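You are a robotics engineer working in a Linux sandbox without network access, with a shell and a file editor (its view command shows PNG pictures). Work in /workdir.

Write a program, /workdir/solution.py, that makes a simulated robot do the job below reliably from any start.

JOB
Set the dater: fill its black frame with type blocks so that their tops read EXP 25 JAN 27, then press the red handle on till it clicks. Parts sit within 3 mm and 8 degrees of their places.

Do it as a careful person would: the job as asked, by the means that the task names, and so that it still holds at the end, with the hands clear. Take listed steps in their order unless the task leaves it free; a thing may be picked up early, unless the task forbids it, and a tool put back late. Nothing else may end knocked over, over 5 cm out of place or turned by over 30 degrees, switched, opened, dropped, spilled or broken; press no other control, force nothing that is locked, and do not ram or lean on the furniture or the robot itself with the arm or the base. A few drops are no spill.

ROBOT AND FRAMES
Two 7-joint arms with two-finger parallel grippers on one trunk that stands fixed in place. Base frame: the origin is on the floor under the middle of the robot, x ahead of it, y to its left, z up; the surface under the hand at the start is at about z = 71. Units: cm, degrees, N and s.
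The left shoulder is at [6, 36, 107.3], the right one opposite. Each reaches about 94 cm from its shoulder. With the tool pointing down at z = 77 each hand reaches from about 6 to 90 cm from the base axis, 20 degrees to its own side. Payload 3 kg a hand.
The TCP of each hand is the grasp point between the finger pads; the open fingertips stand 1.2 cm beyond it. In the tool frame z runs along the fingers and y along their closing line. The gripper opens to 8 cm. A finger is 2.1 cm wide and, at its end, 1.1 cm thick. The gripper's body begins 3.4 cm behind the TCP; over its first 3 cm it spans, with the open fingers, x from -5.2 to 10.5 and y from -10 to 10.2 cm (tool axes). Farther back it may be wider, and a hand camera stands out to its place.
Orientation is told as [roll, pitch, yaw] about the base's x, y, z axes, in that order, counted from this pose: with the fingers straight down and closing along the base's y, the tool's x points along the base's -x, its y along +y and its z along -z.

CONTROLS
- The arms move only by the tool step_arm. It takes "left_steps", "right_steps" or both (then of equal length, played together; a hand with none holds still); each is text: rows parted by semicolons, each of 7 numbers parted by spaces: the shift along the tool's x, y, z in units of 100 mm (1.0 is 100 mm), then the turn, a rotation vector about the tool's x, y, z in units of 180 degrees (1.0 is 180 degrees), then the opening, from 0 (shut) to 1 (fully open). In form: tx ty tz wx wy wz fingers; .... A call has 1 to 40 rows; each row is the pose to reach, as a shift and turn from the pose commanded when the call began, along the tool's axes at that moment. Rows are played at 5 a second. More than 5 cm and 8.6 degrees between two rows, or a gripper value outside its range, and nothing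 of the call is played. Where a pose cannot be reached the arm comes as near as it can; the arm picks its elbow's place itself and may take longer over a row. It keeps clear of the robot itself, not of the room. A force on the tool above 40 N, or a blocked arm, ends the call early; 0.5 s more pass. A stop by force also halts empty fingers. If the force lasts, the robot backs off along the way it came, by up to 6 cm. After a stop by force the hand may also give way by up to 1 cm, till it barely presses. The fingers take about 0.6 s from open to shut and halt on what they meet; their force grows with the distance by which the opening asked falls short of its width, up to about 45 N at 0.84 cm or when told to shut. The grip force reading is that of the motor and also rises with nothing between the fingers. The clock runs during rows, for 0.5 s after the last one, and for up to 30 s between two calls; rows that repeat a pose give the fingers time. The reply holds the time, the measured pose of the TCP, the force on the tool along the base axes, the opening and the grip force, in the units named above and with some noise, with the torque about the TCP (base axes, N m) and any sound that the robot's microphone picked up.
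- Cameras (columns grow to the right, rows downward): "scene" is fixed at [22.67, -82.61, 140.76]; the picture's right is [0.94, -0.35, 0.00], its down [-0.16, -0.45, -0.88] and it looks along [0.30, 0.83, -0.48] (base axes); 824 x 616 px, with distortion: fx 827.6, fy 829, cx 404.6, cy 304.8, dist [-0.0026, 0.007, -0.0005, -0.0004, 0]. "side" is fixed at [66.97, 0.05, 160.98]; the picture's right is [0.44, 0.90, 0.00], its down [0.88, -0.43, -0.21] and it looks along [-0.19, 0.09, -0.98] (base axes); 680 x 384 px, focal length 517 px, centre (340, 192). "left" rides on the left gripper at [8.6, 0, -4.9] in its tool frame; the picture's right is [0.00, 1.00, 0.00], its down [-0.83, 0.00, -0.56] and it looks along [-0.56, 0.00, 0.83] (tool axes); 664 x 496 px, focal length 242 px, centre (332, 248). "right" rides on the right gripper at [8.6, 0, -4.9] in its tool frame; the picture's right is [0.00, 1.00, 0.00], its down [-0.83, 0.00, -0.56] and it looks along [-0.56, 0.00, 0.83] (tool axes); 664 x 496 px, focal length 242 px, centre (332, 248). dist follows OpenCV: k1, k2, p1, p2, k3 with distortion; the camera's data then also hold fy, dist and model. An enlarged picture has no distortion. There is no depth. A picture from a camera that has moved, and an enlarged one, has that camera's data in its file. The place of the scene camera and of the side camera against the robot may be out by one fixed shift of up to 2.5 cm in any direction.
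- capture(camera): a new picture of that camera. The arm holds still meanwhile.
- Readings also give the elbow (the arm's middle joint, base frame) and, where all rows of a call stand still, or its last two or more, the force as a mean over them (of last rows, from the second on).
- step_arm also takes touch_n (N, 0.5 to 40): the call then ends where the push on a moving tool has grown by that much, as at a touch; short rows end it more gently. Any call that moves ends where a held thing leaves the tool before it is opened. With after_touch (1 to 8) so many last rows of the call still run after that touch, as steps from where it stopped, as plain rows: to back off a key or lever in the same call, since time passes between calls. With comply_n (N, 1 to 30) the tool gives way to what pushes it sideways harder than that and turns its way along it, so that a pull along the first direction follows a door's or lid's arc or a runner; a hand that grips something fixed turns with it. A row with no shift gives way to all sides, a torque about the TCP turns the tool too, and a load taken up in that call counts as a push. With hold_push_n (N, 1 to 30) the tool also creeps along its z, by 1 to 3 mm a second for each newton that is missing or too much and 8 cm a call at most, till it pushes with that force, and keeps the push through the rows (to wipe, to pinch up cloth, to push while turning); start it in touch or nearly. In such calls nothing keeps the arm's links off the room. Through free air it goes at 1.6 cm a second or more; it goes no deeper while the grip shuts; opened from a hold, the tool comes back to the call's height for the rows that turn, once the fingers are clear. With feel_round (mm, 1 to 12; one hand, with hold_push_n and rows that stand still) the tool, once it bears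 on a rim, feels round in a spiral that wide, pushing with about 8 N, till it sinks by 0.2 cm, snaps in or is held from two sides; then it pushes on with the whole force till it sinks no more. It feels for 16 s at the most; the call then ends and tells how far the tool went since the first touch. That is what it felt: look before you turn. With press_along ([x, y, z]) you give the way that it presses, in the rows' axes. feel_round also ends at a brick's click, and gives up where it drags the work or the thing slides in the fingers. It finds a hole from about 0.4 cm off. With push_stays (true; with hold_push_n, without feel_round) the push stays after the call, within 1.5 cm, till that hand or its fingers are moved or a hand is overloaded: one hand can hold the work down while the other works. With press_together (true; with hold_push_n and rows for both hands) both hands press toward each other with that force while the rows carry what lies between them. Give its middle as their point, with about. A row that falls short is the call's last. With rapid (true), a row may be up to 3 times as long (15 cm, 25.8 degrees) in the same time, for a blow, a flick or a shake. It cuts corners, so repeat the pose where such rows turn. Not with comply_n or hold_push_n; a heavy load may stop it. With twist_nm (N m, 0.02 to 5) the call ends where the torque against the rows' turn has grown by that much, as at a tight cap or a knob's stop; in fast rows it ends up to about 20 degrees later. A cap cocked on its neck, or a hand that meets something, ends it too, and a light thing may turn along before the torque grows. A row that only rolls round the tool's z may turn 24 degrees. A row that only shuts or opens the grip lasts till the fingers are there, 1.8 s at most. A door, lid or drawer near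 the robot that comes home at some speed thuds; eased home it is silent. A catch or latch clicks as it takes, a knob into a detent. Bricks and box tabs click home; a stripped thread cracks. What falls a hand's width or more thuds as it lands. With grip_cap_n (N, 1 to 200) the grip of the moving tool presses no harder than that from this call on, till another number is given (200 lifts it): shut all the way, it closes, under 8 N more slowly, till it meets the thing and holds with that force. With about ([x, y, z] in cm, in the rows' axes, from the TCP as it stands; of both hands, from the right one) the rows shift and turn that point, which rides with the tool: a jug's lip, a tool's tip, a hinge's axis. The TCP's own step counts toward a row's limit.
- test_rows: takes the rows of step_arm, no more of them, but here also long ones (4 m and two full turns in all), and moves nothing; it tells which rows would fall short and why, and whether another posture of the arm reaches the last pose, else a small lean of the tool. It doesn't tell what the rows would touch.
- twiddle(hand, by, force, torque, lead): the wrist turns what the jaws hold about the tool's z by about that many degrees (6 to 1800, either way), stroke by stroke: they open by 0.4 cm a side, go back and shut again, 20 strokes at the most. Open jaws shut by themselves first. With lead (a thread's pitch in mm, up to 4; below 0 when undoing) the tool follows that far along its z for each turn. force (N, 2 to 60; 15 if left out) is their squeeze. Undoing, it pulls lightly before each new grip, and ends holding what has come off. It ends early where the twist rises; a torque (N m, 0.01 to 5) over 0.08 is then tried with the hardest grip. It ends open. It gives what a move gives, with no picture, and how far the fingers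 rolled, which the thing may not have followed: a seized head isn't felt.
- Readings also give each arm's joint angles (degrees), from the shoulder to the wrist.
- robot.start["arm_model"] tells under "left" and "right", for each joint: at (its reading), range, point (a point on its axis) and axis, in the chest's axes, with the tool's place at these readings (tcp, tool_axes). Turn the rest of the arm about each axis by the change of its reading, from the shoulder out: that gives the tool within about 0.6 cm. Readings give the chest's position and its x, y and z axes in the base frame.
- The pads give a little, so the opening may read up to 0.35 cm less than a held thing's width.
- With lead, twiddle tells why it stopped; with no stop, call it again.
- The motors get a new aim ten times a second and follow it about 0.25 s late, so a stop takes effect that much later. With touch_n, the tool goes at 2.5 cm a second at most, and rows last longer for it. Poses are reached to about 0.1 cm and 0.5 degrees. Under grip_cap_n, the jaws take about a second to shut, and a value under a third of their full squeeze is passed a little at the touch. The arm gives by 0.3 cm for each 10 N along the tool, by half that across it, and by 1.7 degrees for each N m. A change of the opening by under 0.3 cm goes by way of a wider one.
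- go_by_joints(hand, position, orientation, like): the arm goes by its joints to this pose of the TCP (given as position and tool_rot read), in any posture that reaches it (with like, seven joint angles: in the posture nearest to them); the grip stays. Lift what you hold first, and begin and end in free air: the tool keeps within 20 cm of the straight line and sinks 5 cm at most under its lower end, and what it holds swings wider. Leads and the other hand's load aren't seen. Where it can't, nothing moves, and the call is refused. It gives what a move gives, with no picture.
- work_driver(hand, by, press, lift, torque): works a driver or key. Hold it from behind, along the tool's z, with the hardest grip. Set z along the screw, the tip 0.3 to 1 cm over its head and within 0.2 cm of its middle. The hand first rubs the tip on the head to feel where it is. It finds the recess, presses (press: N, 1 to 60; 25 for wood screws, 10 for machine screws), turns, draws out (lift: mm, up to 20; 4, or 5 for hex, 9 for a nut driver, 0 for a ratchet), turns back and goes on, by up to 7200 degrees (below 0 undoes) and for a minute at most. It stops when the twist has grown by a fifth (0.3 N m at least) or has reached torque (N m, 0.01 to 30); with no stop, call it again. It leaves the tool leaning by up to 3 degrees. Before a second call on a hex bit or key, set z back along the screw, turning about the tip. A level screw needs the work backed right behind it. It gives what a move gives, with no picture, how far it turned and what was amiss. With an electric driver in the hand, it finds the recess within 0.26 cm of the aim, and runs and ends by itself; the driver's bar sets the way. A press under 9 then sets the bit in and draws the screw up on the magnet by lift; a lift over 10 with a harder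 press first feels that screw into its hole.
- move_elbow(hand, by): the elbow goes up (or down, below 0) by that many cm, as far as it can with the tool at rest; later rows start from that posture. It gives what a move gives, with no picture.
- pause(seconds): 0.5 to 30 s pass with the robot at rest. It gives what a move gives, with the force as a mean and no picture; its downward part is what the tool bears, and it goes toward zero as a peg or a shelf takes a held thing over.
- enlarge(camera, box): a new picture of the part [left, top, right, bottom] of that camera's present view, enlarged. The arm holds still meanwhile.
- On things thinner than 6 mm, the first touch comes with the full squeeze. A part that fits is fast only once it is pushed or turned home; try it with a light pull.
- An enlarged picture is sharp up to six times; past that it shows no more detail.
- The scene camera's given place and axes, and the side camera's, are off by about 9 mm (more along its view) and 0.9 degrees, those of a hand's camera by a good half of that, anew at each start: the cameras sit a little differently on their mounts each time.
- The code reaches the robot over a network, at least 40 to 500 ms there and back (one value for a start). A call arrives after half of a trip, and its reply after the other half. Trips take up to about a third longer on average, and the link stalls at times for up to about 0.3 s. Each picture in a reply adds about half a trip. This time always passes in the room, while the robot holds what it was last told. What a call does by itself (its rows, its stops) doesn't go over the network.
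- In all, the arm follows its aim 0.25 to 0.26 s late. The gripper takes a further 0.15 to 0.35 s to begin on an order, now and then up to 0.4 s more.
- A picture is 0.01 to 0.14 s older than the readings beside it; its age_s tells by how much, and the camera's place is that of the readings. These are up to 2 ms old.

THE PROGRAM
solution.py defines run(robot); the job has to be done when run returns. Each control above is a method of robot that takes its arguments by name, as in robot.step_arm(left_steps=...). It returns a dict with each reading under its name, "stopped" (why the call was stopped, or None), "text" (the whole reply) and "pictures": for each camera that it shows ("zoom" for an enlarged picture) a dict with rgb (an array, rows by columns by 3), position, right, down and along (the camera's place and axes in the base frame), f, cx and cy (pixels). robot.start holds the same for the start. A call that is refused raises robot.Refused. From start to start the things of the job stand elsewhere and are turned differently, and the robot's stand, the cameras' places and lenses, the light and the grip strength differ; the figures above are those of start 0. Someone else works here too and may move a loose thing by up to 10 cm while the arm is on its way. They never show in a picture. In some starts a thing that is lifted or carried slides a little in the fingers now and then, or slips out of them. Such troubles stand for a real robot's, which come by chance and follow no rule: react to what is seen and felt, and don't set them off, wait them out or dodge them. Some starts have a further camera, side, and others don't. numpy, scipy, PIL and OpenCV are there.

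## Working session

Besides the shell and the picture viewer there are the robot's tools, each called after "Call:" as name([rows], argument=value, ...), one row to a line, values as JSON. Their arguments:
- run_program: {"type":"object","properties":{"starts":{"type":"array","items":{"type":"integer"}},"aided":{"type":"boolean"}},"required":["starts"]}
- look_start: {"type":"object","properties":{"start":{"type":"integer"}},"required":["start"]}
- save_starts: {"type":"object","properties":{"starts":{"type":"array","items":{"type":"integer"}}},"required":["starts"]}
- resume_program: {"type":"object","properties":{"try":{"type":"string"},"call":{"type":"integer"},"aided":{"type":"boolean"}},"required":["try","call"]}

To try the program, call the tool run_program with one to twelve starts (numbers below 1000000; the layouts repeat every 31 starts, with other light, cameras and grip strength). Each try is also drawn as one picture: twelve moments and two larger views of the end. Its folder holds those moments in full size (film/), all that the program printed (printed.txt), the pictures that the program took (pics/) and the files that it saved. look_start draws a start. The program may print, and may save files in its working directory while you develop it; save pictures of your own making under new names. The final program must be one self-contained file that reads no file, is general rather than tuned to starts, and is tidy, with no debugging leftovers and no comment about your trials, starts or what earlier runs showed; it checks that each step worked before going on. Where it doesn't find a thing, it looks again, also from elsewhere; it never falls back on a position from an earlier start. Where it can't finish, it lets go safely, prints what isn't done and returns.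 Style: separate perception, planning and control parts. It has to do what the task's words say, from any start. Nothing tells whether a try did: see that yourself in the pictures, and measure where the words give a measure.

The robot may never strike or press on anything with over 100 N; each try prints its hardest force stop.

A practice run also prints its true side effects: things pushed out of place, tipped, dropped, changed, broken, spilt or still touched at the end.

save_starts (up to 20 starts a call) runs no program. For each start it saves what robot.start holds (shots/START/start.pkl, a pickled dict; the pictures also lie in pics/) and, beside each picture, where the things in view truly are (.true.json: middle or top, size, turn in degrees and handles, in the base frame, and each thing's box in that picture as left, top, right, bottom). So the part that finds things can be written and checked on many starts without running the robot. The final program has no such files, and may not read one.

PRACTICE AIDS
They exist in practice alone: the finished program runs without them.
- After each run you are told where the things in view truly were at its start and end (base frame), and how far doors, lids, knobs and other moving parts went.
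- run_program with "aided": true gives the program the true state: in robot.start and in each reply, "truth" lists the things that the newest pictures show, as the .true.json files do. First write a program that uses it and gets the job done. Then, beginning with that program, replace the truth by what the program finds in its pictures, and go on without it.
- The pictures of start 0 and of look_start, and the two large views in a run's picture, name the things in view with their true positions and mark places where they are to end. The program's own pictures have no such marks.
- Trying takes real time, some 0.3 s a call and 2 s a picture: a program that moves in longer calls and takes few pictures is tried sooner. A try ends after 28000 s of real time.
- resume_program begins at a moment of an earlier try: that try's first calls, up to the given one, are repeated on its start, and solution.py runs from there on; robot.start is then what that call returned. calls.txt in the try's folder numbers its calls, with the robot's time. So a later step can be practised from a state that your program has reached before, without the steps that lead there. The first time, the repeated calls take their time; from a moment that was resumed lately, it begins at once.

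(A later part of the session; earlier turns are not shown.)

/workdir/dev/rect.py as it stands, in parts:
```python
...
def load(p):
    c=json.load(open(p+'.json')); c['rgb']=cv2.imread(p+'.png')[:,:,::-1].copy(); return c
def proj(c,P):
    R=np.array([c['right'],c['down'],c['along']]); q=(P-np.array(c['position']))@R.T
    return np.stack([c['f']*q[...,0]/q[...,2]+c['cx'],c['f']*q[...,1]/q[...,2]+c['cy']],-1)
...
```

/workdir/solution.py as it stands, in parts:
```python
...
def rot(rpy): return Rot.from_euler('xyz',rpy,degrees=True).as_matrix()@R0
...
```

View /workdir/dev/t1.png

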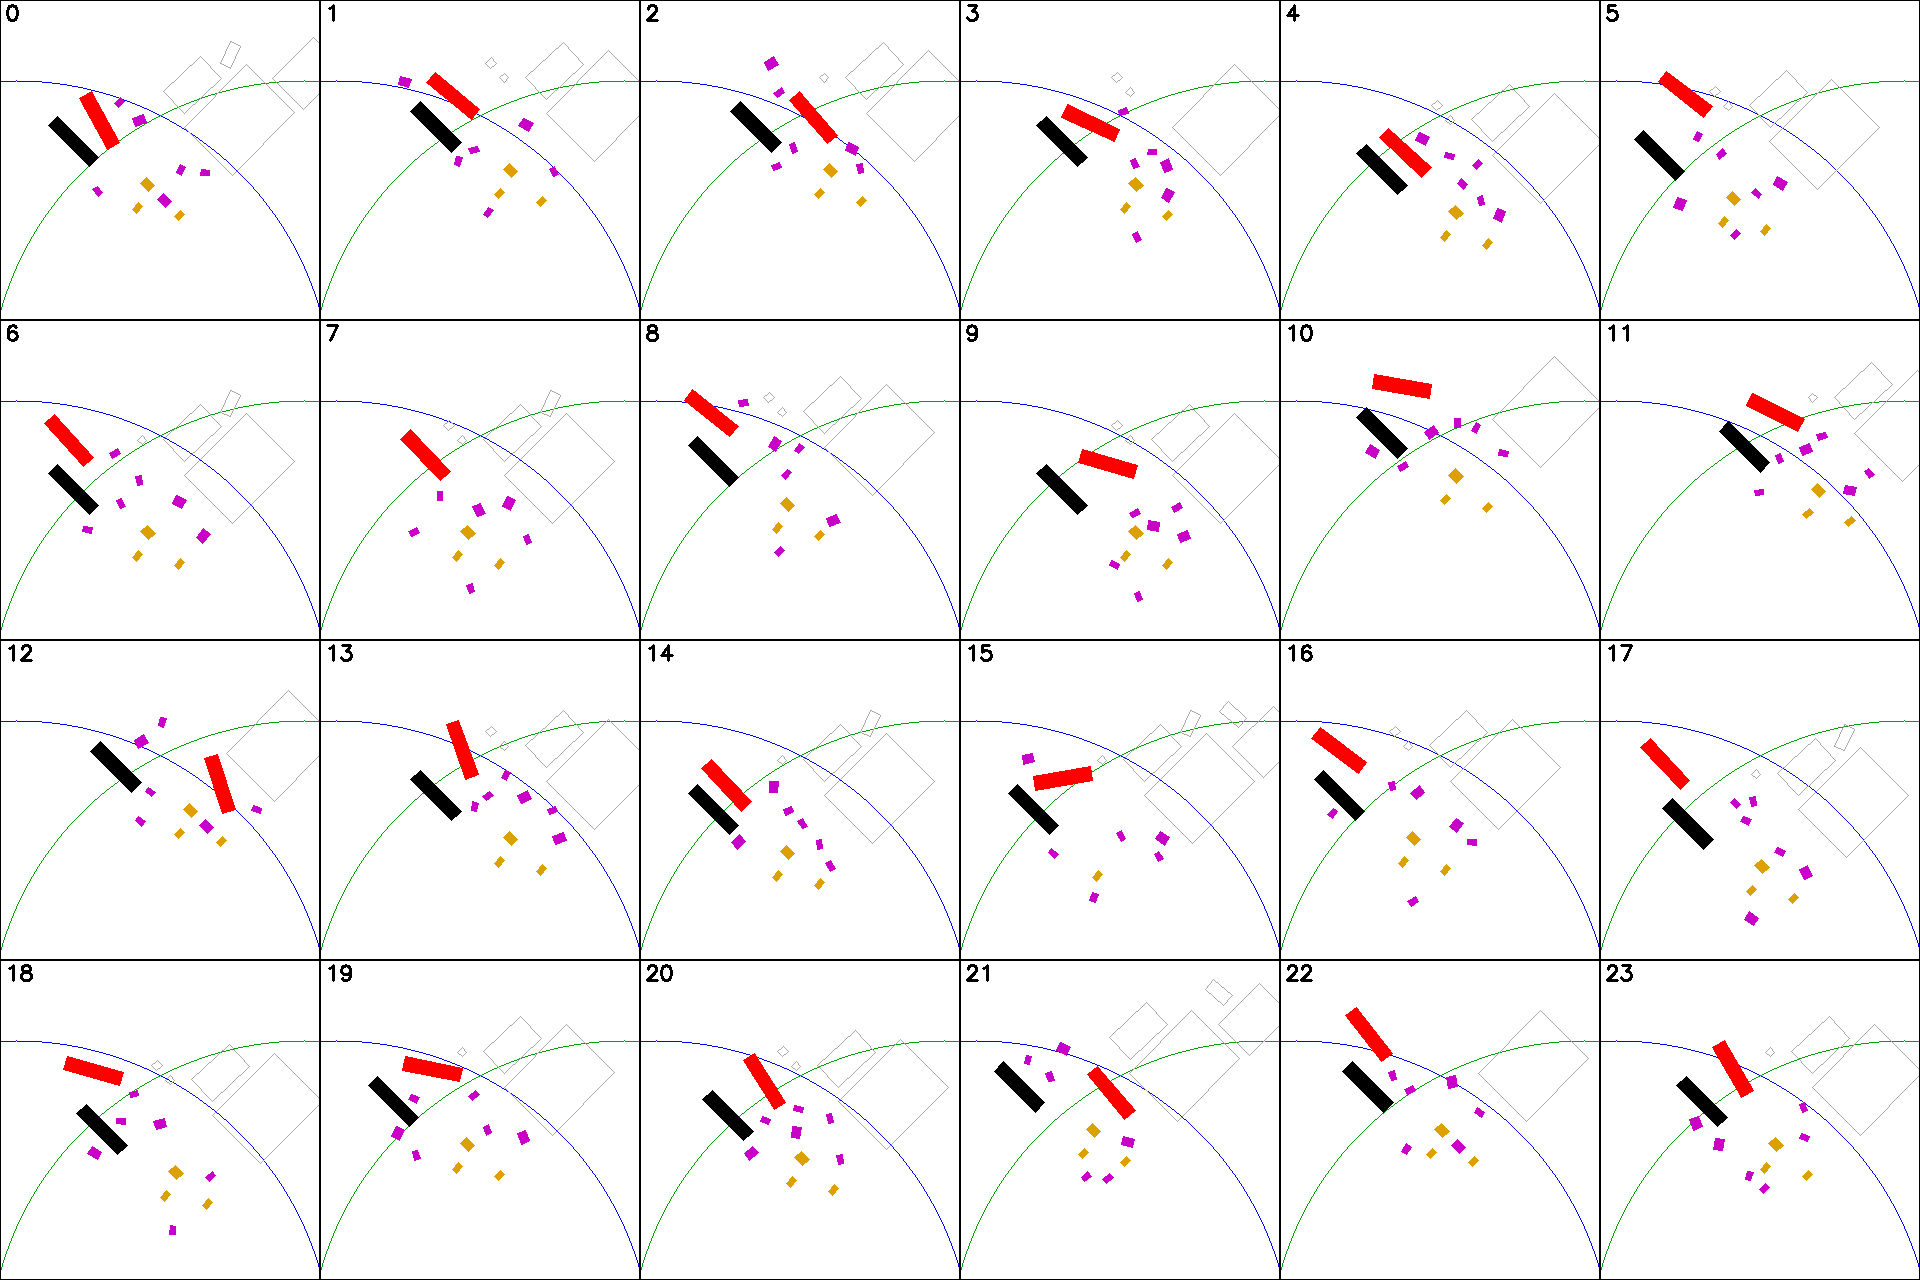

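```bash
mkdir -p /workdir/src && cd /workdir && cat > src/a_geo.py <<'E'
"""Set the dater: fill its frame with EXP 25 JAN 27, then press the handle on.

Units are cm, degrees and N. A pose is a 4 x 4 matrix in the base frame.
"""
from dataclasses import dataclass
from functools import lru_cache
from itertools import product

import cv2
import numpy as np
from scipy import ndimage
from scipy.optimize import least_squares
from scipy.spatial.transform import Rotation

# ======================================================================================
# Geometry
# ======================================================================================

UP = np.array([0.0, 0.0, 1.0])
TOOL_DOWN = np.diag([-1.0, 1.0, -1.0])


def turn(vector):
    """The rotation matrix of a rotation vector."""
    return Rotation.from_rotvec(vector, degrees=True).as_matrix()


def turn_vector(rot):
    return Rotation.from_matrix(rot).as_rotvec(degrees=True)


def make_pose(rot=np.eye(3), position=(0, 0, 0)):
    pose = np.eye(4)
    pose[:3, :3], pose[:3, 3] = rot, position
    return pose


def level_pose(position, yaw):
    return make_pose(turn(UP * yaw), position)


def small_pose(six):
    """The pose of a shift and a rotation vector."""
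    return make_pose(turn(six[3:]), six[:3])


def shifted(pose, shift):
    return make_pose(pose[:3, :3], pose[:3, 3] + shift)


def place_points(pose, points):
    return np.asarray(points, float) @ pose[:3, :3].T + pose[:3, 3]


def unit(vector):
    return vector / np.maximum(np.linalg.norm(vector, axis=-1, keepdims=True), 1e-9)


def wrap(angle):
    return (angle + 180.0) % 360.0 - 180.0


def heading(vector):
    return np.degrees(np.arctan2(vector[..., 1], vector[..., 0]))


def direction(yaw):
    return turn(UP * yaw)[:, 0]


def tilt_of(pose):
    return np.degrees(np.arccos(np.clip(pose[..., 2, 2], -1, 1)))


def distance(a, b):
    return np.linalg.norm(a[:3, 3] - b[:3, 3])


def angle_between(a, b):
    return np.linalg.norm(turn_vector(a[:3, :3].T @ b[:3, :3]))


def yaw_and_lean(rot):
    """Splits a rotation into a turn about the vertical and a lean after it."""
    lean = unit(np.cross(UP, rot[:, 2])) * tilt_of(rot)
    return heading((turn(-lean) @ rot)[:, 0]), lean


def tool_pose(position, yaw, lean=(0, 0, 0)):
    return make_pose(turn(lean) @ turn(UP * yaw) @ TOOL_DOWN, position)


def box_corners(low, high):
    return np.array(list(product(*zip(low, high))), float)

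E
cat > dev/collect.py <<'E'
import pickle
class Arm:
    def __init__(self, robot, side):
        self.robot, self.side = robot, side
        self.shoulder=np.array([6,36 if side=='left' else -36,107.3])
        self.read(robot.start); self.aim=self.pose.copy(); self.opening=self.gap/8
    def read(self,r):
        s=self.side
        self.pose=make_pose(Rotation.from_euler('xyz',r[s+'_tool_rot'],degrees=True).as_matrix()@TOOL_DOWN,r[s+'_position']); self.gap=r[s+'_finger_gap']; self.rep=r
    def unw(self,pose):
        yaw,lean=yaw_and_lean(pose[:3,:3]@TOOL_DOWN)
        mid=heading(pose[:3,3]-self.shoulder)+(-45 if self.side=='left' else 45)
        return mid+wrap(yaw-mid),lean
    def rows(self,goal,g,step=4):
        y0,l0=self.unw(self.aim); y1,l1=self.unw(goal)
        n=int(max(1,np.ceil(distance(goal,self.aim)/step),np.ceil((abs(y1-y0)+np.linalg.norm(l1-l0))/8)))
        return [tool_pose(self.aim[:3,3]*(1-t)+goal[:3,3]*t,y0+(y1-y0)*t,l0+(l1-l0)*t) for t in list(np.arange(1,n+1)/n)+[1,1]]
    def text(self,P,g):
        inv=np.linalg.inv(self.aim)
        return '; '.join(' '.join('%.5f'%v for v in (*(inv@p)[:3,3]/10,*turn_vector((inv@p)[:3,:3])/180,g)) for p in P)
    def go(self,goal,g=None,**k):
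        g=self.opening=min(1,self.opening if g is None else g)
        P=self.rows(goal,g)
        for i in range(0,len(P),20):
            r=self.robot.step_arm(**{self.side+'_steps':self.text(P[i:i+20],g)},**k); self.read(r); self.aim=P[i:i+20][-1]
            if r['stopped']: self.aim=self.pose.copy(); break
        print('go',np.round(goal[:3,3],1),'err %.2f %.2f'%(distance(goal,self.pose),angle_between(goal,self.pose)),r['stopped'],r[self.side+'_joint angles'],file=OUT,flush=True)
    def pic(self,name,box=None):
        r=self.robot.enlarge(camera=self.side,box=[int(v) for v in box]) if box is not None else self.robot.capture(camera=self.side)
        LOG.append((name,list(r['pictures'].values())[0],self.pose.copy(),r.get('truth')))
    def zoom_at(self,name,P,z):
        q=self.pose[:3,:3].T@(np.array(P)-self.pose[:3,3])-[8.6,0,-4.9]
        u=332+242.5*q[1]/(q@[-.5625,0,.8267]); v=248+242.5*(q@[-.8267,0,-.5625])/(q@[-.5625,0,.8267])
        w,h=664/z,496/z; l=min(max(0,u-w/2),664-w); t=min(max(0,v-h/2),496-h)
        return self.pic(name,[l,t,l+w,t+h])
def cam_at(c,yaw,lean=(0,0,0)):
    T=tool_pose((0,0,0),yaw,lean); return shifted(T,np.array(c)-T[:3,:3]@[8.6,0,-4.9])
LOG=[]; OUT=open('log.txt','w')
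E
cat > dev/col1.py <<'E'
def run(robot):
    L,R=Arm(robot,'left'),Arm(robot,'right')
    R.go(tool_pose([35,-40,105],0))
    L.go(L.aim,0.0)
    for c,yaw in (((42,2,103),0),((60,16,103),0),((58,-4,103),-25)):
        L.go(cam_at(c,yaw))
        L.pic('wide')
        for l,t in product((90,319),(0,130)): L.pic('survey',[l,t,l+255,t+191])
    th={}
    for e in LOG:
        for t in e[3] or []: th[(t['name'],tuple(t.get('centre',[])))]=t
    for t in robot.start['truth']: th[(t['name'],tuple(t.get('centre',[])))]=t
    th=list(th.values())
    c=np.mean([t['centre'] for t in th if t['name'].split()[0] in('jun','one','three')],0)+[0,0,1.5]
    az=heading(c-L.shoulder)
    for yaw,pitch,roll,d in ((az+80,0,15,17),(az,-20,0,22),(az-90,10,-15,17),(az-170,-10,0,20)):
        Rt=tool_pose((0,0,0),yaw)[:3,:3]@turn([roll,pitch,0])
        cam=c-Rt@unit(np.array([-.4,0,.9]))*d
        L.go(make_pose(Rt,cam-Rt@[8.6,0,-4.9])); L.zoom_at('calib',c,2.6)
    for t in th:
        if t['name']=='dater frame':
            p=np.array(t['centre'])
            L.go(cam_at([p[0],p[1],92],-45)); L.zoom_at('frame',p,2.5)
            L.go(cam_at([p[0]-6,p[1]+6,90],-45)); L.zoom_at('frame2',p,2.5)
    for t in th:
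        if t['name']=='dater handle':
            p=np.array(t['centre']); az=heading(p-L.shoulder)
            L.go(cam_at(p-direction(az)*16+[0,0,16],az)); L.zoom_at('handle',p,2.5)
    for t in th:
        if 'block' in t['name']:
            p=np.array(t['centre'])+[0,0,1.5]
            if np.linalg.norm((p-L.shoulder)[:2])>78: continue
            az=heading(p-L.shoulder); yaw=az-45+(t['yaw']-az+45+90)%180-90
            L.go(tool_pose(p+[0,0,5],yaw),.45); L.zoom_at('pre '+t['name'],p,3.5)
    pickle.dump((LOG,th),open('log.pkl','wb'))
E
cat > dev/col0.py <<'E'
def run(robot):
    L,R=Arm(robot,'left'),Arm(robot,'right')
    R.go(tool_pose([35,-40,105],0))
    sc=robot.start['pictures']['scene']
    C=np.array(sc['position']); p=np.array([52,-8,100.])
    v=unit(p-C); az=heading(v)
    def shot(name,z):
        q=np.array([sc['right'],sc['down'],sc['along']])@(L.pose[:3,3]-L.pose[:3,2]*5-C); u,w=q[:2]/q[2]*sc['f']+[sc['cx'],sc['cy']]
        r=robot.enlarge(camera='scene',box=[int(u-412/z),max(0,int(w-308/z)),int(u+412/z),max(0,int(w-308/z))+int(616/z)])
        LOG.append((name,r['pictures']['zoom'],L.pose.copy(),None))
    z=unit(np.cross(np.cross(v,-UP),v)); 
    L.go(tool_pose(p,az-90),.4)
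    L.go(make_pose(np.c_[np.cross(v,z),v,z],p)); shot('side',2.8)
    L.go(make_pose(np.c_[-v,np.cross(z,-v),z],p)); shot('front',2.8)
    for goal in (tool_pose([85,-10,80],-30),tool_pose([60,0,80],-30),tool_pose([60,0,80],100)):
        P=L.rows(goal,.4)[:38]
        r=robot.test_rows(left_steps=L.text(P,.4)); print({k:v for k,v in r.items()})
    r=robot.test_rows(left_steps=L.text([tool_pose([85,-10,80],-30)],.4)); print(r['text'])
    pickle.dump((LOG,[]),open('log.pkl','wb'))
E
cat src/a_geo.py dev/collect.py dev/col0.py > solution.py
```

```text
(no output)
```

Call:
run_program(starts=[0])

```text
start 0: the program ran to its end; ended at 12 s after 10 calls; force stops 0; side effects: none; picture: runs/012_start0/film.png
truly, at the start (base frame, cm): exp type block middle [54.8, -1.1, 72.9], turned -135.0 degrees; two type block middle [62.5, -5.2, 72.5], turned -114.0 degrees; five type block middle [57.2, 15.6, 72.5], turned -51.0 degrees; jan type block middle [74.8, 5.1, 72.5], turned -69.0 degrees; two type block middle [61.8, -11.3, 72.5], turned -4.0 degrees; seven type block middle [79.4, 10.1, 72.5], turned -134.0 degrees; dater handle middle [74.9, 15.1, 73.8], turned -151.0 degrees; kitchen scale tare button middle [65.0, -17.6, 72.9], slid to -0.0 (shut 0.0, open 0.2); kitchen scale middle [75.0, -19.8, 71.9], turned -135.0 degrees; one type block middle [53.0, 5.7, 72.9], turned -135.0 degrees; dater frame middle [69.6, 21.6, 72.8], turned -135.0 degrees; jun type block middle [58.9, 3.1, 72.9], turned -135.0 degrees; three type block middle [51.1, -4.8, 72.9], turned -135.0 degrees; order card middle [83.8, -8.1, 71.0], turned -47.0 degrees; ink pad middle [86.6, -37.1, 71.8], turned -135.0 degrees; card offcut middle [91.2, -17.7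, 71.0], turned -115.0 degrees
truly, at the end (base frame, cm): exp type block middle [54.8, -1.1, 72.9], turned -135.0 degrees; two type block middle [62.5, -5.2, 72.5], turned -114.0 degrees; five type block middle [57.2, 15.6, 72.5], turned -51.0 degrees; jan type block middle [74.8, 5.1, 72.5], turned -69.0 degrees; two type block middle [61.8, -11.3, 72.5], turned -4.0 degrees; seven type block middle [79.4, 10.1, 72.5], turned -134.0 degrees; dater handle middle [74.9, 15.1, 73.8], turned -151.0 degrees; three type block middle [51.1, -4.8, 72.9], turned -135.0 degrees; jun type block middle [58.9, 3.1, 72.9], turned -135.0 degrees; one type block middle [53.0, 5.7, 72.9], turned -135.0 degrees; kitchen scale tare button middle [65.0, -17.6, 72.9], slid to -0.0 (shut 0.0, open 0.2); kitchen scale middle [75.0, -19.8, 71.9], turned -135.0 degrees; black marker pen middle [82.0, 4.5, 71.9], turned 135.0 degrees; order card middle [83.8, -8.1, 71.0], turned -47.0 degrees; dater frame middle [69.6, 21.6, 72.8], turned -135.0 degrees
truly, parts that move: kitchen scale tare button slides from 0 (shut) to 2 (open) mm: -0 at the start, -0 to -0 on the way, -0 at the end
{'stopped': None, 'text': 'left hand would fall short: row 11, 12, 13, 14, 15, 16, 17, 18 (row 11: the arm is stretched; short by 1.3 cm and 3.0 degrees; no clear posture reaches the last pose from here)', 'left hand would fall short': 'row 11, 12, 13, 14, 15, 16, 17, 18 (row 11: the arm is stretched; short by 1.3 cm and 3.0 degrees; no clear posture reaches the last pose from here)', 'pictures': {}}
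{'stopped': None, 'text': 'every row is in reach', 'every row is in reach': '', 'pictures': {}}
{'stopped': None, 'text': 'every row is in reach', 'every row is in reach': '', 'pictures': {}}
left hand would fall short: row 1 (row 1: the arm is stretched; short by 16.1 cm and 42.0 degrees; no clear posture reaches the last pose from here)
```

```bash
cd /workdir; cat runs/012_start0/log.txt; python3 - <<'E'
import pickle, numpy as np, cv2,sys
sys.path.insert(0,'dev'); from rect import proj
L,_=pickle.load(open('runs/012_start0/log.pkl','rb'))
ims=[]
for n,c,T,_ in L:
    S=30; a=np.arange(-13,13,1/S); z=np.arange(-14,4,1/S); A,Z=np.meshgrid(a,z)
    P=np.stack([A,0*A,Z] if n=='side' else [0*A,A,Z],-1)@T[:3,:3].T+T[:3,3]
    m=proj(c,P).astype(np.float32)-.5
    im=cv2.remap(c['rgb'],m[...,0],m[...,1],cv2.INTER_CUBIC)[:,:,::-1].copy()
    for k in range(-13,13): cv2.line(im,((k+13)*S,0),((k+13)*S,9999),(0,0,255) if k==0 else (0,200,0) if k%5==0 else (200,160,120),1)
    for k in range(-14,4): cv2.line(im,(0,(k+14)*S),(9999,(k+14)*S),(0,0,255) if k==0 else (0,200,0) if k%5==0 else (200,160,120),1)
    ims.append(im)
cv2.imwrite('dev/t1.png',np.hstack(ims))
E
cat src/a_geo.py dev/collect.py dev/col1.py > solution.py
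```

```text
go [ 35. -40. 105.] err 0.11 0.00 None [-1.3, -48.0, -6.4, 163.0, -5.3, 65.0, -3.4]
go [ 52.  -8. 100.] err 0.07 0.20 None [26.1, 20.0, 19.5, 103.8, -7.9, 57.3, 27.2]
go [ 52.  -8. 100.] err 0.10 0.08 None [12.4, 18.2, 28.2, 111.4, 24.0, 46.6, 1.6]
go [ 52.  -8. 100.] err 0.08 0.15 None [22.6, 17.1, 17.2, 110.9, 28.4, 48.0, 88.7]
```

View /workdir/dev/t1.png

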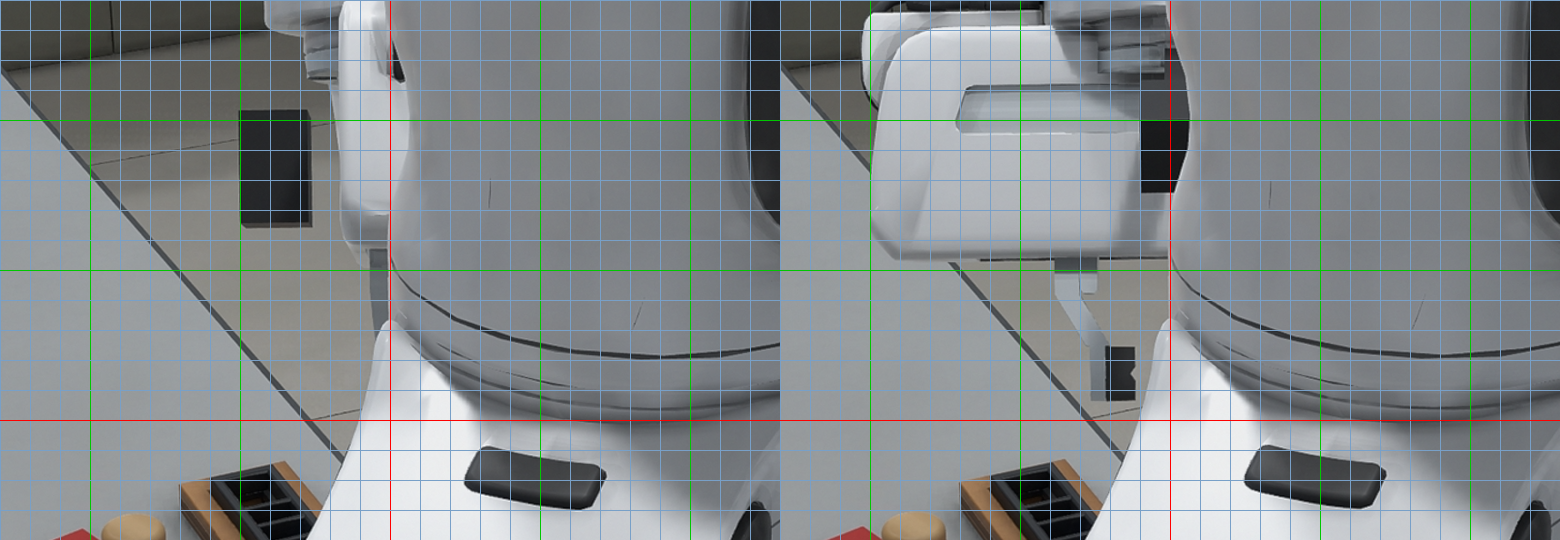

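```bash
cd /workdir; sed -i 's/    R.go(tool_pose(\[35,-40,105\],0))//; s/p=np.array(\[52,-8,100.\])/p=np.array([48,22,93.])/; s/2.8)/3.6)/g' dev/col0.py; sed -i '/for goal in/,/print(r\[.text.\])/d' dev/col0.py; cat src/a_geo.py dev/collect.py dev/col0.py > solution.py
```

```text
(no output)
```

Call:
run_program(starts=[0])

```text
start 0: the program ran to its end; ended at 7 s after 5 calls; force stops 0; side effects: none; picture: runs/013_start0/film.png
truly, at the start (base frame, cm): exp type block middle [54.8, -1.1, 72.9], turned -135.0 degrees; two type block middle [62.5, -5.2, 72.5], turned -114.0 degrees; five type block middle [57.2, 15.6, 72.5], turned -51.0 degrees; jan type block middle [74.8, 5.1, 72.5], turned -69.0 degrees; two type block middle [61.8, -11.3, 72.5], turned -4.0 degrees; seven type block middle [79.4, 10.1, 72.5], turned -134.0 degrees; dater handle middle [74.9, 15.1, 73.8], turned -151.0 degrees; kitchen scale tare button middle [65.0, -17.6, 72.9], slid to -0.0 (shut 0.0, open 0.2); kitchen scale middle [75.0, -19.8, 71.9], turned -135.0 degrees; one type block middle [53.0, 5.7, 72.9], turned -135.0 degrees; dater frame middle [69.6, 21.6, 72.8], turned -135.0 degrees; jun type block middle [58.9, 3.1, 72.9], turned -135.0 degrees; three type block middle [51.1, -4.8, 72.9], turned -135.0 degrees; order card middle [83.8, -8.1, 71.0], turned -47.0 degrees; ink pad middle [86.6, -37.1, 71.8], turned -135.0 degrees; card offcut middle [91.2, -17.7, 71.0], turned -115.0 degrees
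truly, at the end (base frame, cm): exp type block middle [54.8, -1.1, 72.9], turned -135.0 degrees; two type block middle [62.5, -5.2, 72.5], turned -114.0 degrees; five type block middle [57.2, 15.6, 72.5], turned -51.0 degrees; jan type block middle [74.8, 5.1, 72.5], turned -69.0 degrees; two type block middle [61.8, -11.3, 72.5], turned -4.0 degrees; seven type block middle [79.4, 10.1, 72.5], turned -134.0 degrees; dater handle middle [74.9, 15.1, 73.8], turned -151.0 degrees; one type block middle [53.0, 5.7, 72.9], turned -135.0 degrees; jun type block middle [58.9, 3.1, 72.9], turned -135.0 degrees; dater frame middle [69.6, 21.6, 72.8], turned -135.0 degrees; kitchen scale tare button middle [65.0, -17.6, 72.9], slid to -0.0 (shut 0.0, open 0.2); kitchen scale middle [75.0, -19.8, 71.9], turned -135.0 degrees; three type block middle [51.1, -4.8, 72.9], turned -135.0 degrees; order card middle [83.8, -8.1, 71.0], turned -47.0 degrees; ink pad middle [86.6, -37.1, 71.8], turned -135.0 degrees; card offcut middle [91.2, -17.7, 71.0], turned -115.0 degrees
truly, parts that move: kitchen scale tare button slides from 0 (shut) to 2 (open) mm: -0 at the start, -0 to -0 on the way, -0 at the end
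```

```bash
cd /workdir; python3 - <<'E'
import pickle, numpy as np, cv2,sys
sys.path.insert(0,'dev'); from rect import proj
L,_=pickle.load(open('runs/013_start0/log.pkl','rb'))
ims=[]
for n,c,T,_ in L:
    S=30; a=np.arange(-13,13,1/S); z=np.arange(-14,4,1/S); A,Z=np.meshgrid(a,z)
    P=np.stack([A,0*A,Z] if n=='side' else [0*A,A,Z],-1)@T[:3,:3].T+T[:3,3]
    m=proj(c,P).astype(np.float32)-.5
    im=cv2.remap(c['rgb'],m[...,0],m[...,1],cv2.INTER_CUBIC)[:,:,::-1].copy()
    for k in range(-13,13): cv2.line(im,((k+13)*S,0),((k+13)*S,9999),(0,0,255) if k==0 else (0,200,0) if k%5==0 else (200,160,120),1)
    for k in range(-14,4): cv2.line(im,(0,(k+14)*S),(9999,(k+14)*S),(0,0,255) if k==0 else (0,200,0) if k%5==0 else (200,160,120),1)
    ims.append(im)
cv2.imwrite('dev/t1.png',np.hstack(ims))
E
cat src/a_geo.py dev/collect.py dev/col1.py > solution.py
```

```text
(no output)
```

View /workdir/dev/t1.png

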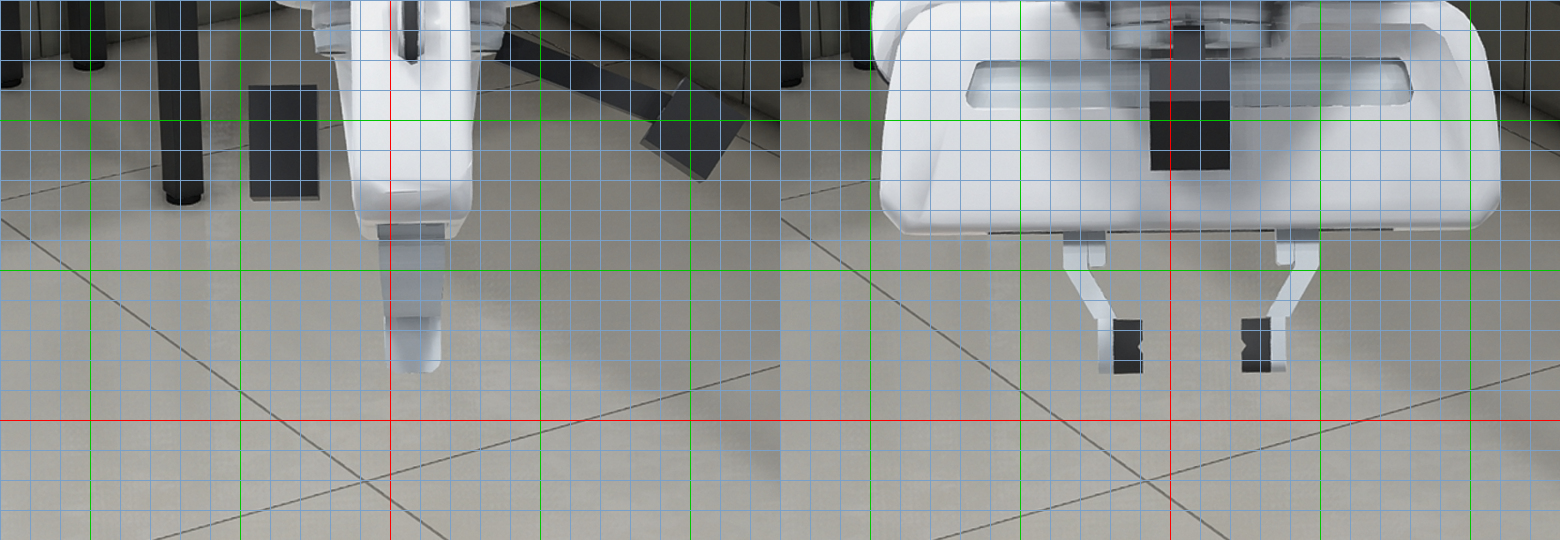

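Call:
run_program(starts=[0,2,7,9,10,11,15,20], aided=true)

```text
start 0: the program ran to its end; ended at 66 s after 53 calls; force stops 0; side effects: none; picture: runs/014_start0/film.png
truly, at the start (base frame, cm): exp type block middle [54.8, -1.1, 72.9], turned -135.0 degrees; two type block middle [62.5, -5.2, 72.5], turned -114.0 degrees; five type block middle [57.2, 15.6, 72.5], turned -51.0 degrees; jan type block middle [74.8, 5.1, 72.5], turned -69.0 degrees; two type block middle [61.8, -11.3, 72.5], turned -4.0 degrees; seven type block middle [79.4, 10.1, 72.5], turned -134.0 degrees; dater handle middle [74.9, 15.1, 73.8], turned -151.0 degrees; kitchen scale tare button middle [65.0, -17.6, 72.9], slid to -0.0 (shut 0.0, open 0.2); kitchen scale middle [75.0, -19.8, 71.9], turned -135.0 degrees; one type block middle [53.0, 5.7, 72.9], turned -135.0 degrees; dater frame middle [69.6, 21.6, 72.8], turned -135.0 degrees; jun type block middle [58.9, 3.1, 72.9], turned -135.0 degrees; three type block middle [51.1, -4.8, 72.9], turned -135.0 degrees; order card middle [83.8, -8.1, 71.0], turned -47.0 degrees; ink pad middle [86.6, -37.1, 71.8], turned -135.0 degrees; card offcut middle [91.2, -17.7, 71.0], turned -115.0 degrees
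truly, at the end (base frame, cm): exp type block middle [54.8, -1.1, 72.9], turned -135.0 degrees; two type block middle [62.5, -5.2, 72.5], turned -114.0 degrees; five type block middle [57.2, 15.6, 72.5], turned -51.0 degrees; jan type block middle [74.8, 5.1, 72.5], turned -69.0 degrees; two type block middle [61.8, -11.3, 72.5], turned -4.0 degrees; seven type block middle [79.4, 10.1, 72.5], turned -134.0 degrees; dater handle middle [74.9, 15.1, 73.8], turned -151.0 degrees; jun type block middle [58.9, 3.1, 72.9], turned -135.0 degrees; one type block middle [53.0, 5.7, 72.9], turned -135.0 degrees; three type block middle [51.1, -4.8, 72.9], turned -135.0 degrees; dater frame middle [69.6, 21.6, 72.8], turned -135.0 degrees; kitchen scale tare button middle [65.0, -17.6, 72.9], slid to -0.0 (shut 0.0, open 0.2); black marker pen middle [82.0, 4.5, 71.9], turned 135.0 degrees; marker cap middle [85.6, 7.8, 72.0], turned 134.0 degrees; order card middle [83.8, -8.1, 71.0], turned -47.0 degrees; kitchen scale middle [75.0, -19.8, 71.9], turned -135.0 degrees
truly, parts that move: kitchen scale tare button slides from 0 (shut) to 2 (open) mm: -0 at the start, -0 to -0 on the way, -0 at the end

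start 2: the program ran to its end; ended at 54 s after 47 calls; force stops 0; side effects: none; picture: runs/014_start2/film.png
truly, at the start (base frame, cm): exp type block middle [67.8, -13.0, 72.5], turned -116.0 degrees; two type block middle [81.8, 5.2, 72.5], turned 35.0 degrees; five type block middle [63.4, 5.9, 72.5], turned 24.0 degrees; jan type block middle [89.1, 7.2, 72.5], turned 120.0 degrees; two type block middle [68.0, 1.6, 72.5], turned -71.0 degrees; seven type block middle [62.8, -15.1, 72.5], turned -80.0 degrees; dater handle middle [75.6, -3.3, 73.8], turned -139.0 degrees; kitchen scale tare button middle [68.5, -28.2, 72.9], slid to -0.0 (shut 0.0, open 0.2); three type block middle [54.6, -15.4, 72.9], turned -135.0 degrees; dater frame middle [73.2, 11.0, 72.8], turned -135.0 degrees; jun type block middle [62.4, -7.6, 72.9], turned -135.0 degrees; kitchen scale middle [78.5, -30.4, 71.9], turned -135.0 degrees; one type block middle [56.6, -4.9, 72.9], turned -135.0 degrees; order card middle [87.3, -18.7, 71.0], turned -47.0 degrees; black marker pen middle [85.6, -6.1, 71.9], turned 135.0 degrees
truly, at the end (base frame, cm): exp type block middle [67.8, -13.0, 72.5], turned -116.0 degrees; two type block middle [81.8, 5.2, 72.5], turned 35.0 degrees; five type block middle [63.4, 5.9, 72.5], turned 24.0 degrees; jan type block middle [89.1, 7.2, 72.5], turned 120.0 degrees; two type block middle [68.0, 1.6, 72.5], turned -71.0 degrees; seven type block middle [62.8, -15.1, 72.5], turned -80.0 degrees; dater handle middle [75.6, -3.3, 73.8], turned -139.0 degrees; three type block middle [54.6, -15.4, 72.9], turned -135.0 degrees; one type block middle [56.6, -4.9, 72.9], turned -135.0 degrees; jun type block middle [62.4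, -7.6, 72.9], turned -135.0 degrees; kitchen scale tare button middle [68.5, -28.2, 72.9], slid to -0.0 (shut 0.0, open 0.2); kitchen scale middle [78.5, -30.4, 71.9], turned -135.0 degrees; black marker pen middle [85.6, -6.1, 71.9], turned 135.0 degrees; dater frame middle [73.2, 11.0, 72.8], turned -135.0 degrees; order card middle [87.3, -18.7, 71.0], turned -47.0 degrees; marker cap middle [89.2, -2.8, 72.0], turned 134.0 degrees
truly, parts that move: kitchen scale tare button slides from 0 (shut) to 2 (open) mm: -0 at the start, -0 to -0 on the way, -0 at the end

start 7: the program ran to its end; ended at 67 s after 53 calls; force stops 0; side effects: none; picture: runs/014_start7/film.png
truly, at the start (base frame, cm): exp type block middle [57.5, 0.3, 72.5], turned 24.0 degrees; two type block middle [50.1, -11.8, 72.5], turned -69.0 degrees; five type block middle [52.0, 16.5, 72.5], turned -152.0 degrees; jan type block middle [59.1, -7.3, 72.5], turned 155.0 degrees; two type block middle [37.9, 2.3, 72.5], turned 107.0 degrees; seven type block middle [61.0, 10.0, 72.5], turned -92.0 degrees; dater handle middle [71.2, 13.6, 73.8], turned -136.0 degrees; kitchen scale tare button middle [57.9, -17.6, 72.9], slid to -0.0 (shut 0.0, open 0.2); kitchen scale middle [67.9, -19.8, 71.9], turned -135.0 degrees; jun type block middle [51.8, 3.0, 72.9], turned -135.0 degrees; order card middle [76.7, -8.1, 71.0], turned -47.0 degrees; three type block middle [44.0, -4.8, 72.9], turned -135.0 degrees; black marker pen middle [74.9, 4.5, 71.9], turned 135.0 degrees; one type block middle [46.0, 5.7, 72.9], turned -135.0 degrees; card offcut middle [84.1, -17.7, 71.0], turned -115.0 degrees; marker cap middle [78.6, 7.8, 72.0], turned 134.0 degrees
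truly, at the end (base frame, cm): exp type block middle [57.5, 0.3, 72.5], turned 24.0 degrees; two type block middle [50.1, -11.8, 72.5], turned -69.0 degrees; five type block middle [52.0, 16.5, 72.5], turned -152.0 degrees; jan type block middle [59.1, -7.3, 72.5], turned 155.0 degrees; two type block middle [37.9, 2.3, 72.5], turned 107.0 degrees; seven type block middle [61.0, 10.0, 72.5], turned -92.0 degrees; dater handle middle [70.4, 5.9, 73.8], turned -140.0 degrees; three type block middle [44.0, -4.8, 72.9], turned -135.0 degrees; one type block middle [46.0, 5.7, 72.9], turned -135.0 degrees; jun type block middle [51.8, 3.0, 72.9], turned -135.0 degrees; kitchen scale tare button middle [57.9, -17.6, 72.9], slid to -0.0 (shut 0.0, open 0.2); kitchen scale middle [67.9, -19.8, 71.9], turned -135.0 degrees; black marker pen middle [74.9, 4.5, 71.9], turned 135.0 degrees; dater frame middle [62.6, 21.6, 72.8], turned -135.0 degrees; order card middle [76.7, -8.1, 71.0], turned -47.0 degrees; marker cap middle [78.6, 7.8, 72.0], turned 134.0 degrees
truly, parts that move: kitchen scale tare button slides from 0 (shut) to 2 (open) mm: -0 at the start, -0 to -0 on the way, -0 at the end; top cabinet drawer slides from 0 (shut) to 455 (open) mm: 0 at the start, 0 to 0 on the way, 0 at the end

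start 9: the program ran to its end; ended at 68 s after 53 calls; force stops 0; side effects: none; picture: runs/014_start9/film.png
truly, at the start (base frame, cm): exp type block middle [50.9, -16.0, 72.5], turned -69.0 degrees; two type block middle [56.7, -3.8, 72.6], turned -149.0 degrees; five type block middle [35.9, -4.6, 72.5], turned 114.0 degrees; jan type block middle [53.5, -8.4, 72.5], turned 82.0 degrees; two type block middle [43.7, 1.4, 72.5], turned 154.0 degrees; seven type block middle [58.1, -14.3, 72.5], turned -149.0 degrees; dater handle middle [69.0, 3.0, 73.8], turned 73.0 degrees; kitchen scale tare button middle [57.9, -24.7, 72.9], slid to -0.0 (shut 0.0, open 0.2); dater frame middle [62.6, 14.5, 72.8], turned -135.0 degrees; three type block middle [44.0, -11.9, 72.9], turned -135.0 degrees; kitchen scale middle [67.9, -26.9, 71.9], turned -135.0 degrees; jun type block middle [51.8, -4.0, 72.9], turned -135.0 degrees; one type block middle [46.0, -1.4, 72.9], turned -135.0 degrees; order card middle [76.7, -15.2, 71.0], turned -47.0 degrees; black marker pen middle [74.9, -2.6, 71.9], turned 135.0 degrees; marker cap middle [78.6, 0.7, 72.0], turned 134.0 degrees
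truly, at the end (base frame, cm): exp type block middle [50.9, -16.0, 72.5], turned -69.0 degrees; two type block middle [56.7, -3.8, 72.6], turned -149.0 degrees; five type block middle [35.9, -4.6, 72.5], turned 114.0 degrees; jan type block middle [53.5, -8.4, 72.5], turned 82.0 degrees; two type block middle [43.7, 1.4, 72.5], turned 154.0 degrees; seven type block middle [58.1, -14.3, 72.5], turned -149.0 degrees; dater handle middle [69.0, 3.0, 73.8], turned 73.0 degrees; three type block middle [44.0, -11.9, 72.9], turned -135.0 degrees; one type block middle [46.0, -1.4, 72.9], turned -135.0 degrees; jun type block middle [51.8, -4.0, 72.9], turned -135.0 degrees; kitchen scale tare button middle [57.9, -24.7, 72.9], slid to -0.0 (shut 0.0, open 0.2); kitchen scale middle [67.9, -26.9, 71.9], turned -135.0 degrees; black marker pen middle [74.9, -2.6, 71.9], turned 135.0 degrees; dater frame middle [62.6, 14.5, 72.8], turned -135.0 degrees; order card middle [76.7, -15.2, 71.0], turned -47.0 degrees; marker cap middle [78.6, 0.7, 72.0], turned 134.0 degrees
truly, parts that move: kitchen scale tare button slides from 0 (shut) to 2 (open) mm: -0 at the start, -0 to -0 on the way, -0 at the end

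start 10: the program ran to its end; ended at 46 s after 45 calls; force stops 0; side effects: none; picture: runs/014_start10/film.png
truly, at the start (base frame, cm): exp type block middle [76.9, 2.1, 72.5], turned -53.0 degrees; two type block middle [78.0, -9.1, 72.5], turned -119.0 degrees; five type block middle [79.2, -4.4, 72.5], turned -92.0 degrees; jan type block middle [72.1, 16.8, 72.5], turned -121.0 degrees; two type block middle [71.7, -15.9, 72.5], turned 170.0 degrees; seven type block middle [68.4, 9.2, 72.5], turned 31.0 degrees; dater handle middle [88.4, 9.5, 73.8], turned -100.0 degrees; three type block middle [58.1, -11.9, 72.9], turned -135.0 degrees; kitchen scale tare button middle [72.1, -24.7, 72.9], slid to -0.0 (shut 0.0, open 0.2); one type block middle [60.1, -1.4, 72.9], turned -135.0 degrees; jun type block middle [66.0, -4.0, 72.9], turned -135.0 degrees; dater frame middle [76.7, 14.5, 72.8], turned -135.0 degrees; kitchen scale middle [82.0, -26.9, 71.9], turned -135.0 degrees
truly, at the end (base frame, cm): exp type block middle [76.9, 2.1, 72.5], turned -53.0 degrees; two type block middle [78.0, -9.1, 72.5], turned -119.0 degrees; five type block middle [79.2, -4.4, 72.5], turned -92.0 degrees; jan type block middle [72.1, 16.8, 72.5], turned -121.0 degrees; two type block middle [71.7, -15.9, 72.5], turned 170.0 degrees; seven type block middle [68.4, 9.2, 72.5], turned 31.0 degrees; dater handle middle [88.4, 9.5, 73.8], turned -100.0 degrees; one type block middle [60.1, -1.4, 72.9], turned -135.0 degrees; jun type block middle [66.0, -4.0, 72.9], turned -135.0 degrees; three type block middle [58.1, -11.9, 72.9], turned -135.0 degrees; dater frame middle [76.7, 14.5, 72.8], turned -135.0 degrees; kitchen scale tare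 button middle [72.1, -24.7, 72.9], slid to -0.0 (shut 0.0, open 0.2); black marker pen middle [89.1, -2.6, 71.9], turned 135.0 degrees; marker cap middle [92.7, 0.7, 72.0], turned 134.0 degrees; order card middle [90.9, -15.2, 71.0], turned -47.0 degrees; kitchen scale middle [82.0, -26.9, 71.9], turned -135.0 degrees
truly, parts that move: kitchen scale tare button slides from 0 (shut) to 2 (open) mm: -0 at the start, -0 to -0 on the way, -0 at the end; top cabinet drawer slides from 0 (shut) to 455 (open) mm: 0 at the start, 0 to 0 on the way, 0 at the end

start 11: the program ran to its end; ended at 54 s after 45 calls; force stops 0; side effects: none; picture: runs/014_start11/film.png
truly, at the start (base frame, cm): exp type block middle [72.7, -11.5, 72.5], turned 112.0 degrees; two type block middle [70.4, -4.9, 72.5], turned 111.0 degrees; five type block middle [75.9, -15.5, 72.5], turned -164.0 degrees; jan type block middle [62.4, -22.5, 72.5], turned -100.0 degrees; two type block middle [61.9, 0.2, 72.5], turned 8.0 degrees; seven type block middle [66.7, -27.3, 72.5], turned 128.0 degrees; dater handle middle [81.9, -3.8, 73.8], turned 63.0 degrees; kitchen scale tare button middle [68.5, -35.3, 72.9], slid to -0.0 (shut 0.0, open 0.2); three type block middle [54.6, -22.5, 72.9], turned -135.0 degrees; kitchen scale middle [78.5, -37.5, 71.9], turned -135.0 degrees; jun type block middle [62.4, -14.6, 72.9], turned -135.0 degrees; one type block middle [56.6, -12.0, 72.9], turned -135.0 degrees; dater frame middle [73.2, 3.9, 72.8], turned -135.0 degrees; order card middle [87.3, -25.8, 71.0], turned -47.0 degrees; black marker pen middle [85.6, -13.2, 71.9], turned 135.0 degrees; ink pad middle [90.1, -54.8, 71.8], turned -135.0 degrees
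truly, at the end (base frame, cm): exp type block middle [72.7, -11.5, 72.5], turned 112.0 degrees; two type block middle [70.4, -4.9, 72.5], turned 111.0 degrees; five type block middle [75.9, -15.5, 72.5], turned -164.0 degrees; jan type block middle [62.4, -22.5, 72.5], turned -100.0 degrees; two type block middle [61.9, 0.2, 72.5], turned 8.0 degrees; seven type block middle [66.7, -27.3, 72.5], turned 128.0 degrees; dater handle middle [81.9, -3.8, 73.8], turned 63.0 degrees; one type block middle [56.6, -12.0, 72.9], turned -135.0 degrees; three type block middle [54.6, -22.5, 72.9], turned -135.0 degrees; jun type block middle [62.4, -14.6, 72.9], turned -135.0 degrees; dater frame middle [73.2, 3.9, 72.8], turned -135.0 degrees; kitchen scale tare button middle [68.5, -35.3, 72.9], slid to -0.0 (shut 0.0, open 0.2)
truly, parts that move: kitchen scale tare button slides from 0 (shut) to 2 (open) mm: -0 at the start, -0 to -0 on the way, -0 at the end; top cabinet drawer slides from 0 (shut) to 455 (open) mm: 0 at the start, 0 to 0 on the way, 0 at the end

start 15: the program ran to its end; ended at 72 s after 53 calls; force stops 0; side effects: none; picture: runs/014_start15/film.png
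truly, at the start (base frame, cm): exp type block middle [55.4, -10.6, 72.5], turned -124.0 degrees; two type block middle [51.6, 16.7, 72.5], turned -40.0 degrees; five type block middle [50.9, -9.7, 72.5], turned 122.0 degrees; jan type block middle [75.3, 22.9, 72.5], turned -78.0 degrees; two type block middle [40.6, 6.5, 72.5], turned -110.0 degrees; seven type block middle [56.0, -0.3, 72.5], turned 122.0 degrees; dater handle middle [70.4, 14.3, 73.8], turned -80.0 degrees; kitchen scale middle [67.9, -19.8, 71.9], turned -135.0 degrees; kitchen scale tare button middle [57.9, -17.6, 72.9], slid to -0.0 (shut 0.0, open 0.2); dater frame middle [62.6, 21.6, 72.8], turned -135.0 degrees; order card middle [76.7, -8.1, 71.0], turned -47.0 degrees; rubber stamp middle [86.3, -28.3, 74.9], turned -131.0 degrees; card offcut middle [84.1, -17.7, 71.0], turned -115.0 degrees; ink pad middle [79.5, -37.1, 71.8], turned -135.0 degrees; one type block middle [46.0, 5.7, 72.9], turned -135.0 degrees; black marker pen middle [74.9, 4.5, 71.9], turned 135.0 degrees
truly, at the end (base frame, cm): exp type block middle [55.4, -10.6, 72.5], turned -124.0 degrees; two type block middle [51.6, 16.7, 72.5], turned -40.0 degrees; five type block middle [50.9, -9.7, 72.5], turned 122.0 degrees; jan type block middle [75.3, 22.9, 72.5], turned -78.0 degrees; two type block middle [40.6, 6.5, 72.5], turned -110.0 degrees; seven type block middle [56.0, -0.3, 72.5], turned 122.0 degrees; dater handle middle [70.4, 14.3, 73.8], turned -80.0 degrees; three type block middle [44.0, -4.8, 72.9], turned -135.0 degrees; one type block middle [46.0, 5.7, 72.9], turned -135.0 degrees; jun type block middle [51.8, 3.1, 72.9], turned -135.0 degrees; kitchen scale tare button middle [57.9,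 -17.6, 72.9], slid to -0.0 (shut 0.0, open 0.2); kitchen scale middle [67.9, -19.8, 71.9], turned -135.0 degrees; black marker pen middle [74.9, 4.5, 71.9], turned 135.0 degrees; dater frame middle [62.6, 21.6, 72.8], turned -135.0 degrees; order card middle [76.7, -8.1, 71.0], turned -47.0 degrees; marker cap middle [78.6, 7.8, 72.0], turned 134.0 degrees
truly, parts that move: kitchen scale tare button slides from 0 (shut) to 2 (open) mm: -0 at the start, -0 to -0 on the way, -0 at the end; top cabinet drawer slides from 0 (shut) to 455 (open) mm: 0 at the start, 0 to 0 on the way, 0 at the end; right front corner flap tab turns from 0 (shut) to 60 (open) degrees: 0 at the start, 0 to 0 on the way, 0 at the end; right front corner flap turns from 0 (shut) to 90 (open) degrees: 0 at the start, 0 to 0 on the way, 0 at the end; right front corner flap turns from 0 (shut) to 90 (open) degrees: 0 at the start, 0 to 0 on the way, 0 at the end

start 20: the program ran to its end; ended at 69 s after 53 calls; force stops 0; side effects: none; picture: runs/014_start20/film.png
truly, at the start (base frame, cm): exp type block middle [56.7, 12.2, 72.5], turned 132.0 degrees; two type block middle [65.3, -7.5, 72.5], turned 100.0 degrees; five type block middle [64.9, 8.6, 72.5], turned 155.0 degrees; jan type block middle [61.9, 0.9, 72.7], turned -8.0 degrees; two type block middle [67.7, 0.4, 72.5], turned -13.0 degrees; seven type block middle [55.1, -10.1, 72.5], turned -79.0 degrees; dater handle middle [74.6, 8.9, 73.8], turned 32.0 degrees; three type block middle [47.5, -8.3, 72.9], turned -135.0 degrees; kitchen scale tare button middle [61.5, -21.1, 72.9], slid to -0.0 (shut 0.0, open 0.2); jun type block middle [55.4, -0.5, 72.9], turned -135.0 degrees; dater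 frame middle [66.1, 18.0, 72.8], turned -135.0 degrees; one type block middle [49.5, 2.1, 72.9], turned -135.0 degrees; kitchen scale middle [71.4, -23.3, 71.9], turned -135.0 degrees; order card middle [80.3, -11.7, 71.0], turned -47.0 degrees; black marker pen middle [78.5, 1.0, 71.9], turned 135.0 degrees; marker cap middle [82.1, 4.3, 72.0], turned 134.0 degrees
truly, at the end (base frame, cm): exp type block middle [56.7, 12.2, 72.5], turned 132.0 degrees; two type block middle [65.3, -7.5, 72.5], turned 100.0 degrees; five type block middle [64.9, 8.6, 72.5], turned 155.0 degrees; jan type block middle [61.9, 0.9, 72.7], turned -8.0 degrees; two type block middle [67.7, 0.4, 72.5], turned -13.0 degrees; seven type block middle [55.1, -10.1, 72.5], turned -79.0 degrees; dater handle middle [74.6, 8.9, 73.8], turned 32.0 degrees; three type block middle [47.5, -8.3, 72.9], turned -135.0 degrees; one type block middle [49.5, 2.1, 72.9], turned -135.0 degrees; jun type block middle [55.4, -0.5, 72.9], turned -135.0 degrees; kitchen scale tare button middle [61.5, -21.1, 72.9], slid to -0.0 (shut 0.0, open 0.2); kitchen scale middle [71.4, -23.3, 71.9], turned -135.0 degrees; black marker pen middle [78.5, 1.0, 71.9], turned 135.0 degrees; dater frame middle [66.1, 18.0, 72.8], turned -135.0 degrees; order card middle [80.3, -11.7, 71.0], turned -47.0 degrees; marker cap middle [82.1, 4.3, 72.0], turned 134.0 degrees
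truly, parts that move: kitchen scale tare button slides from 0 (shut) to 2 (open) mm: -0 at the start, -0 to -0 on the way, -0 at the end
```

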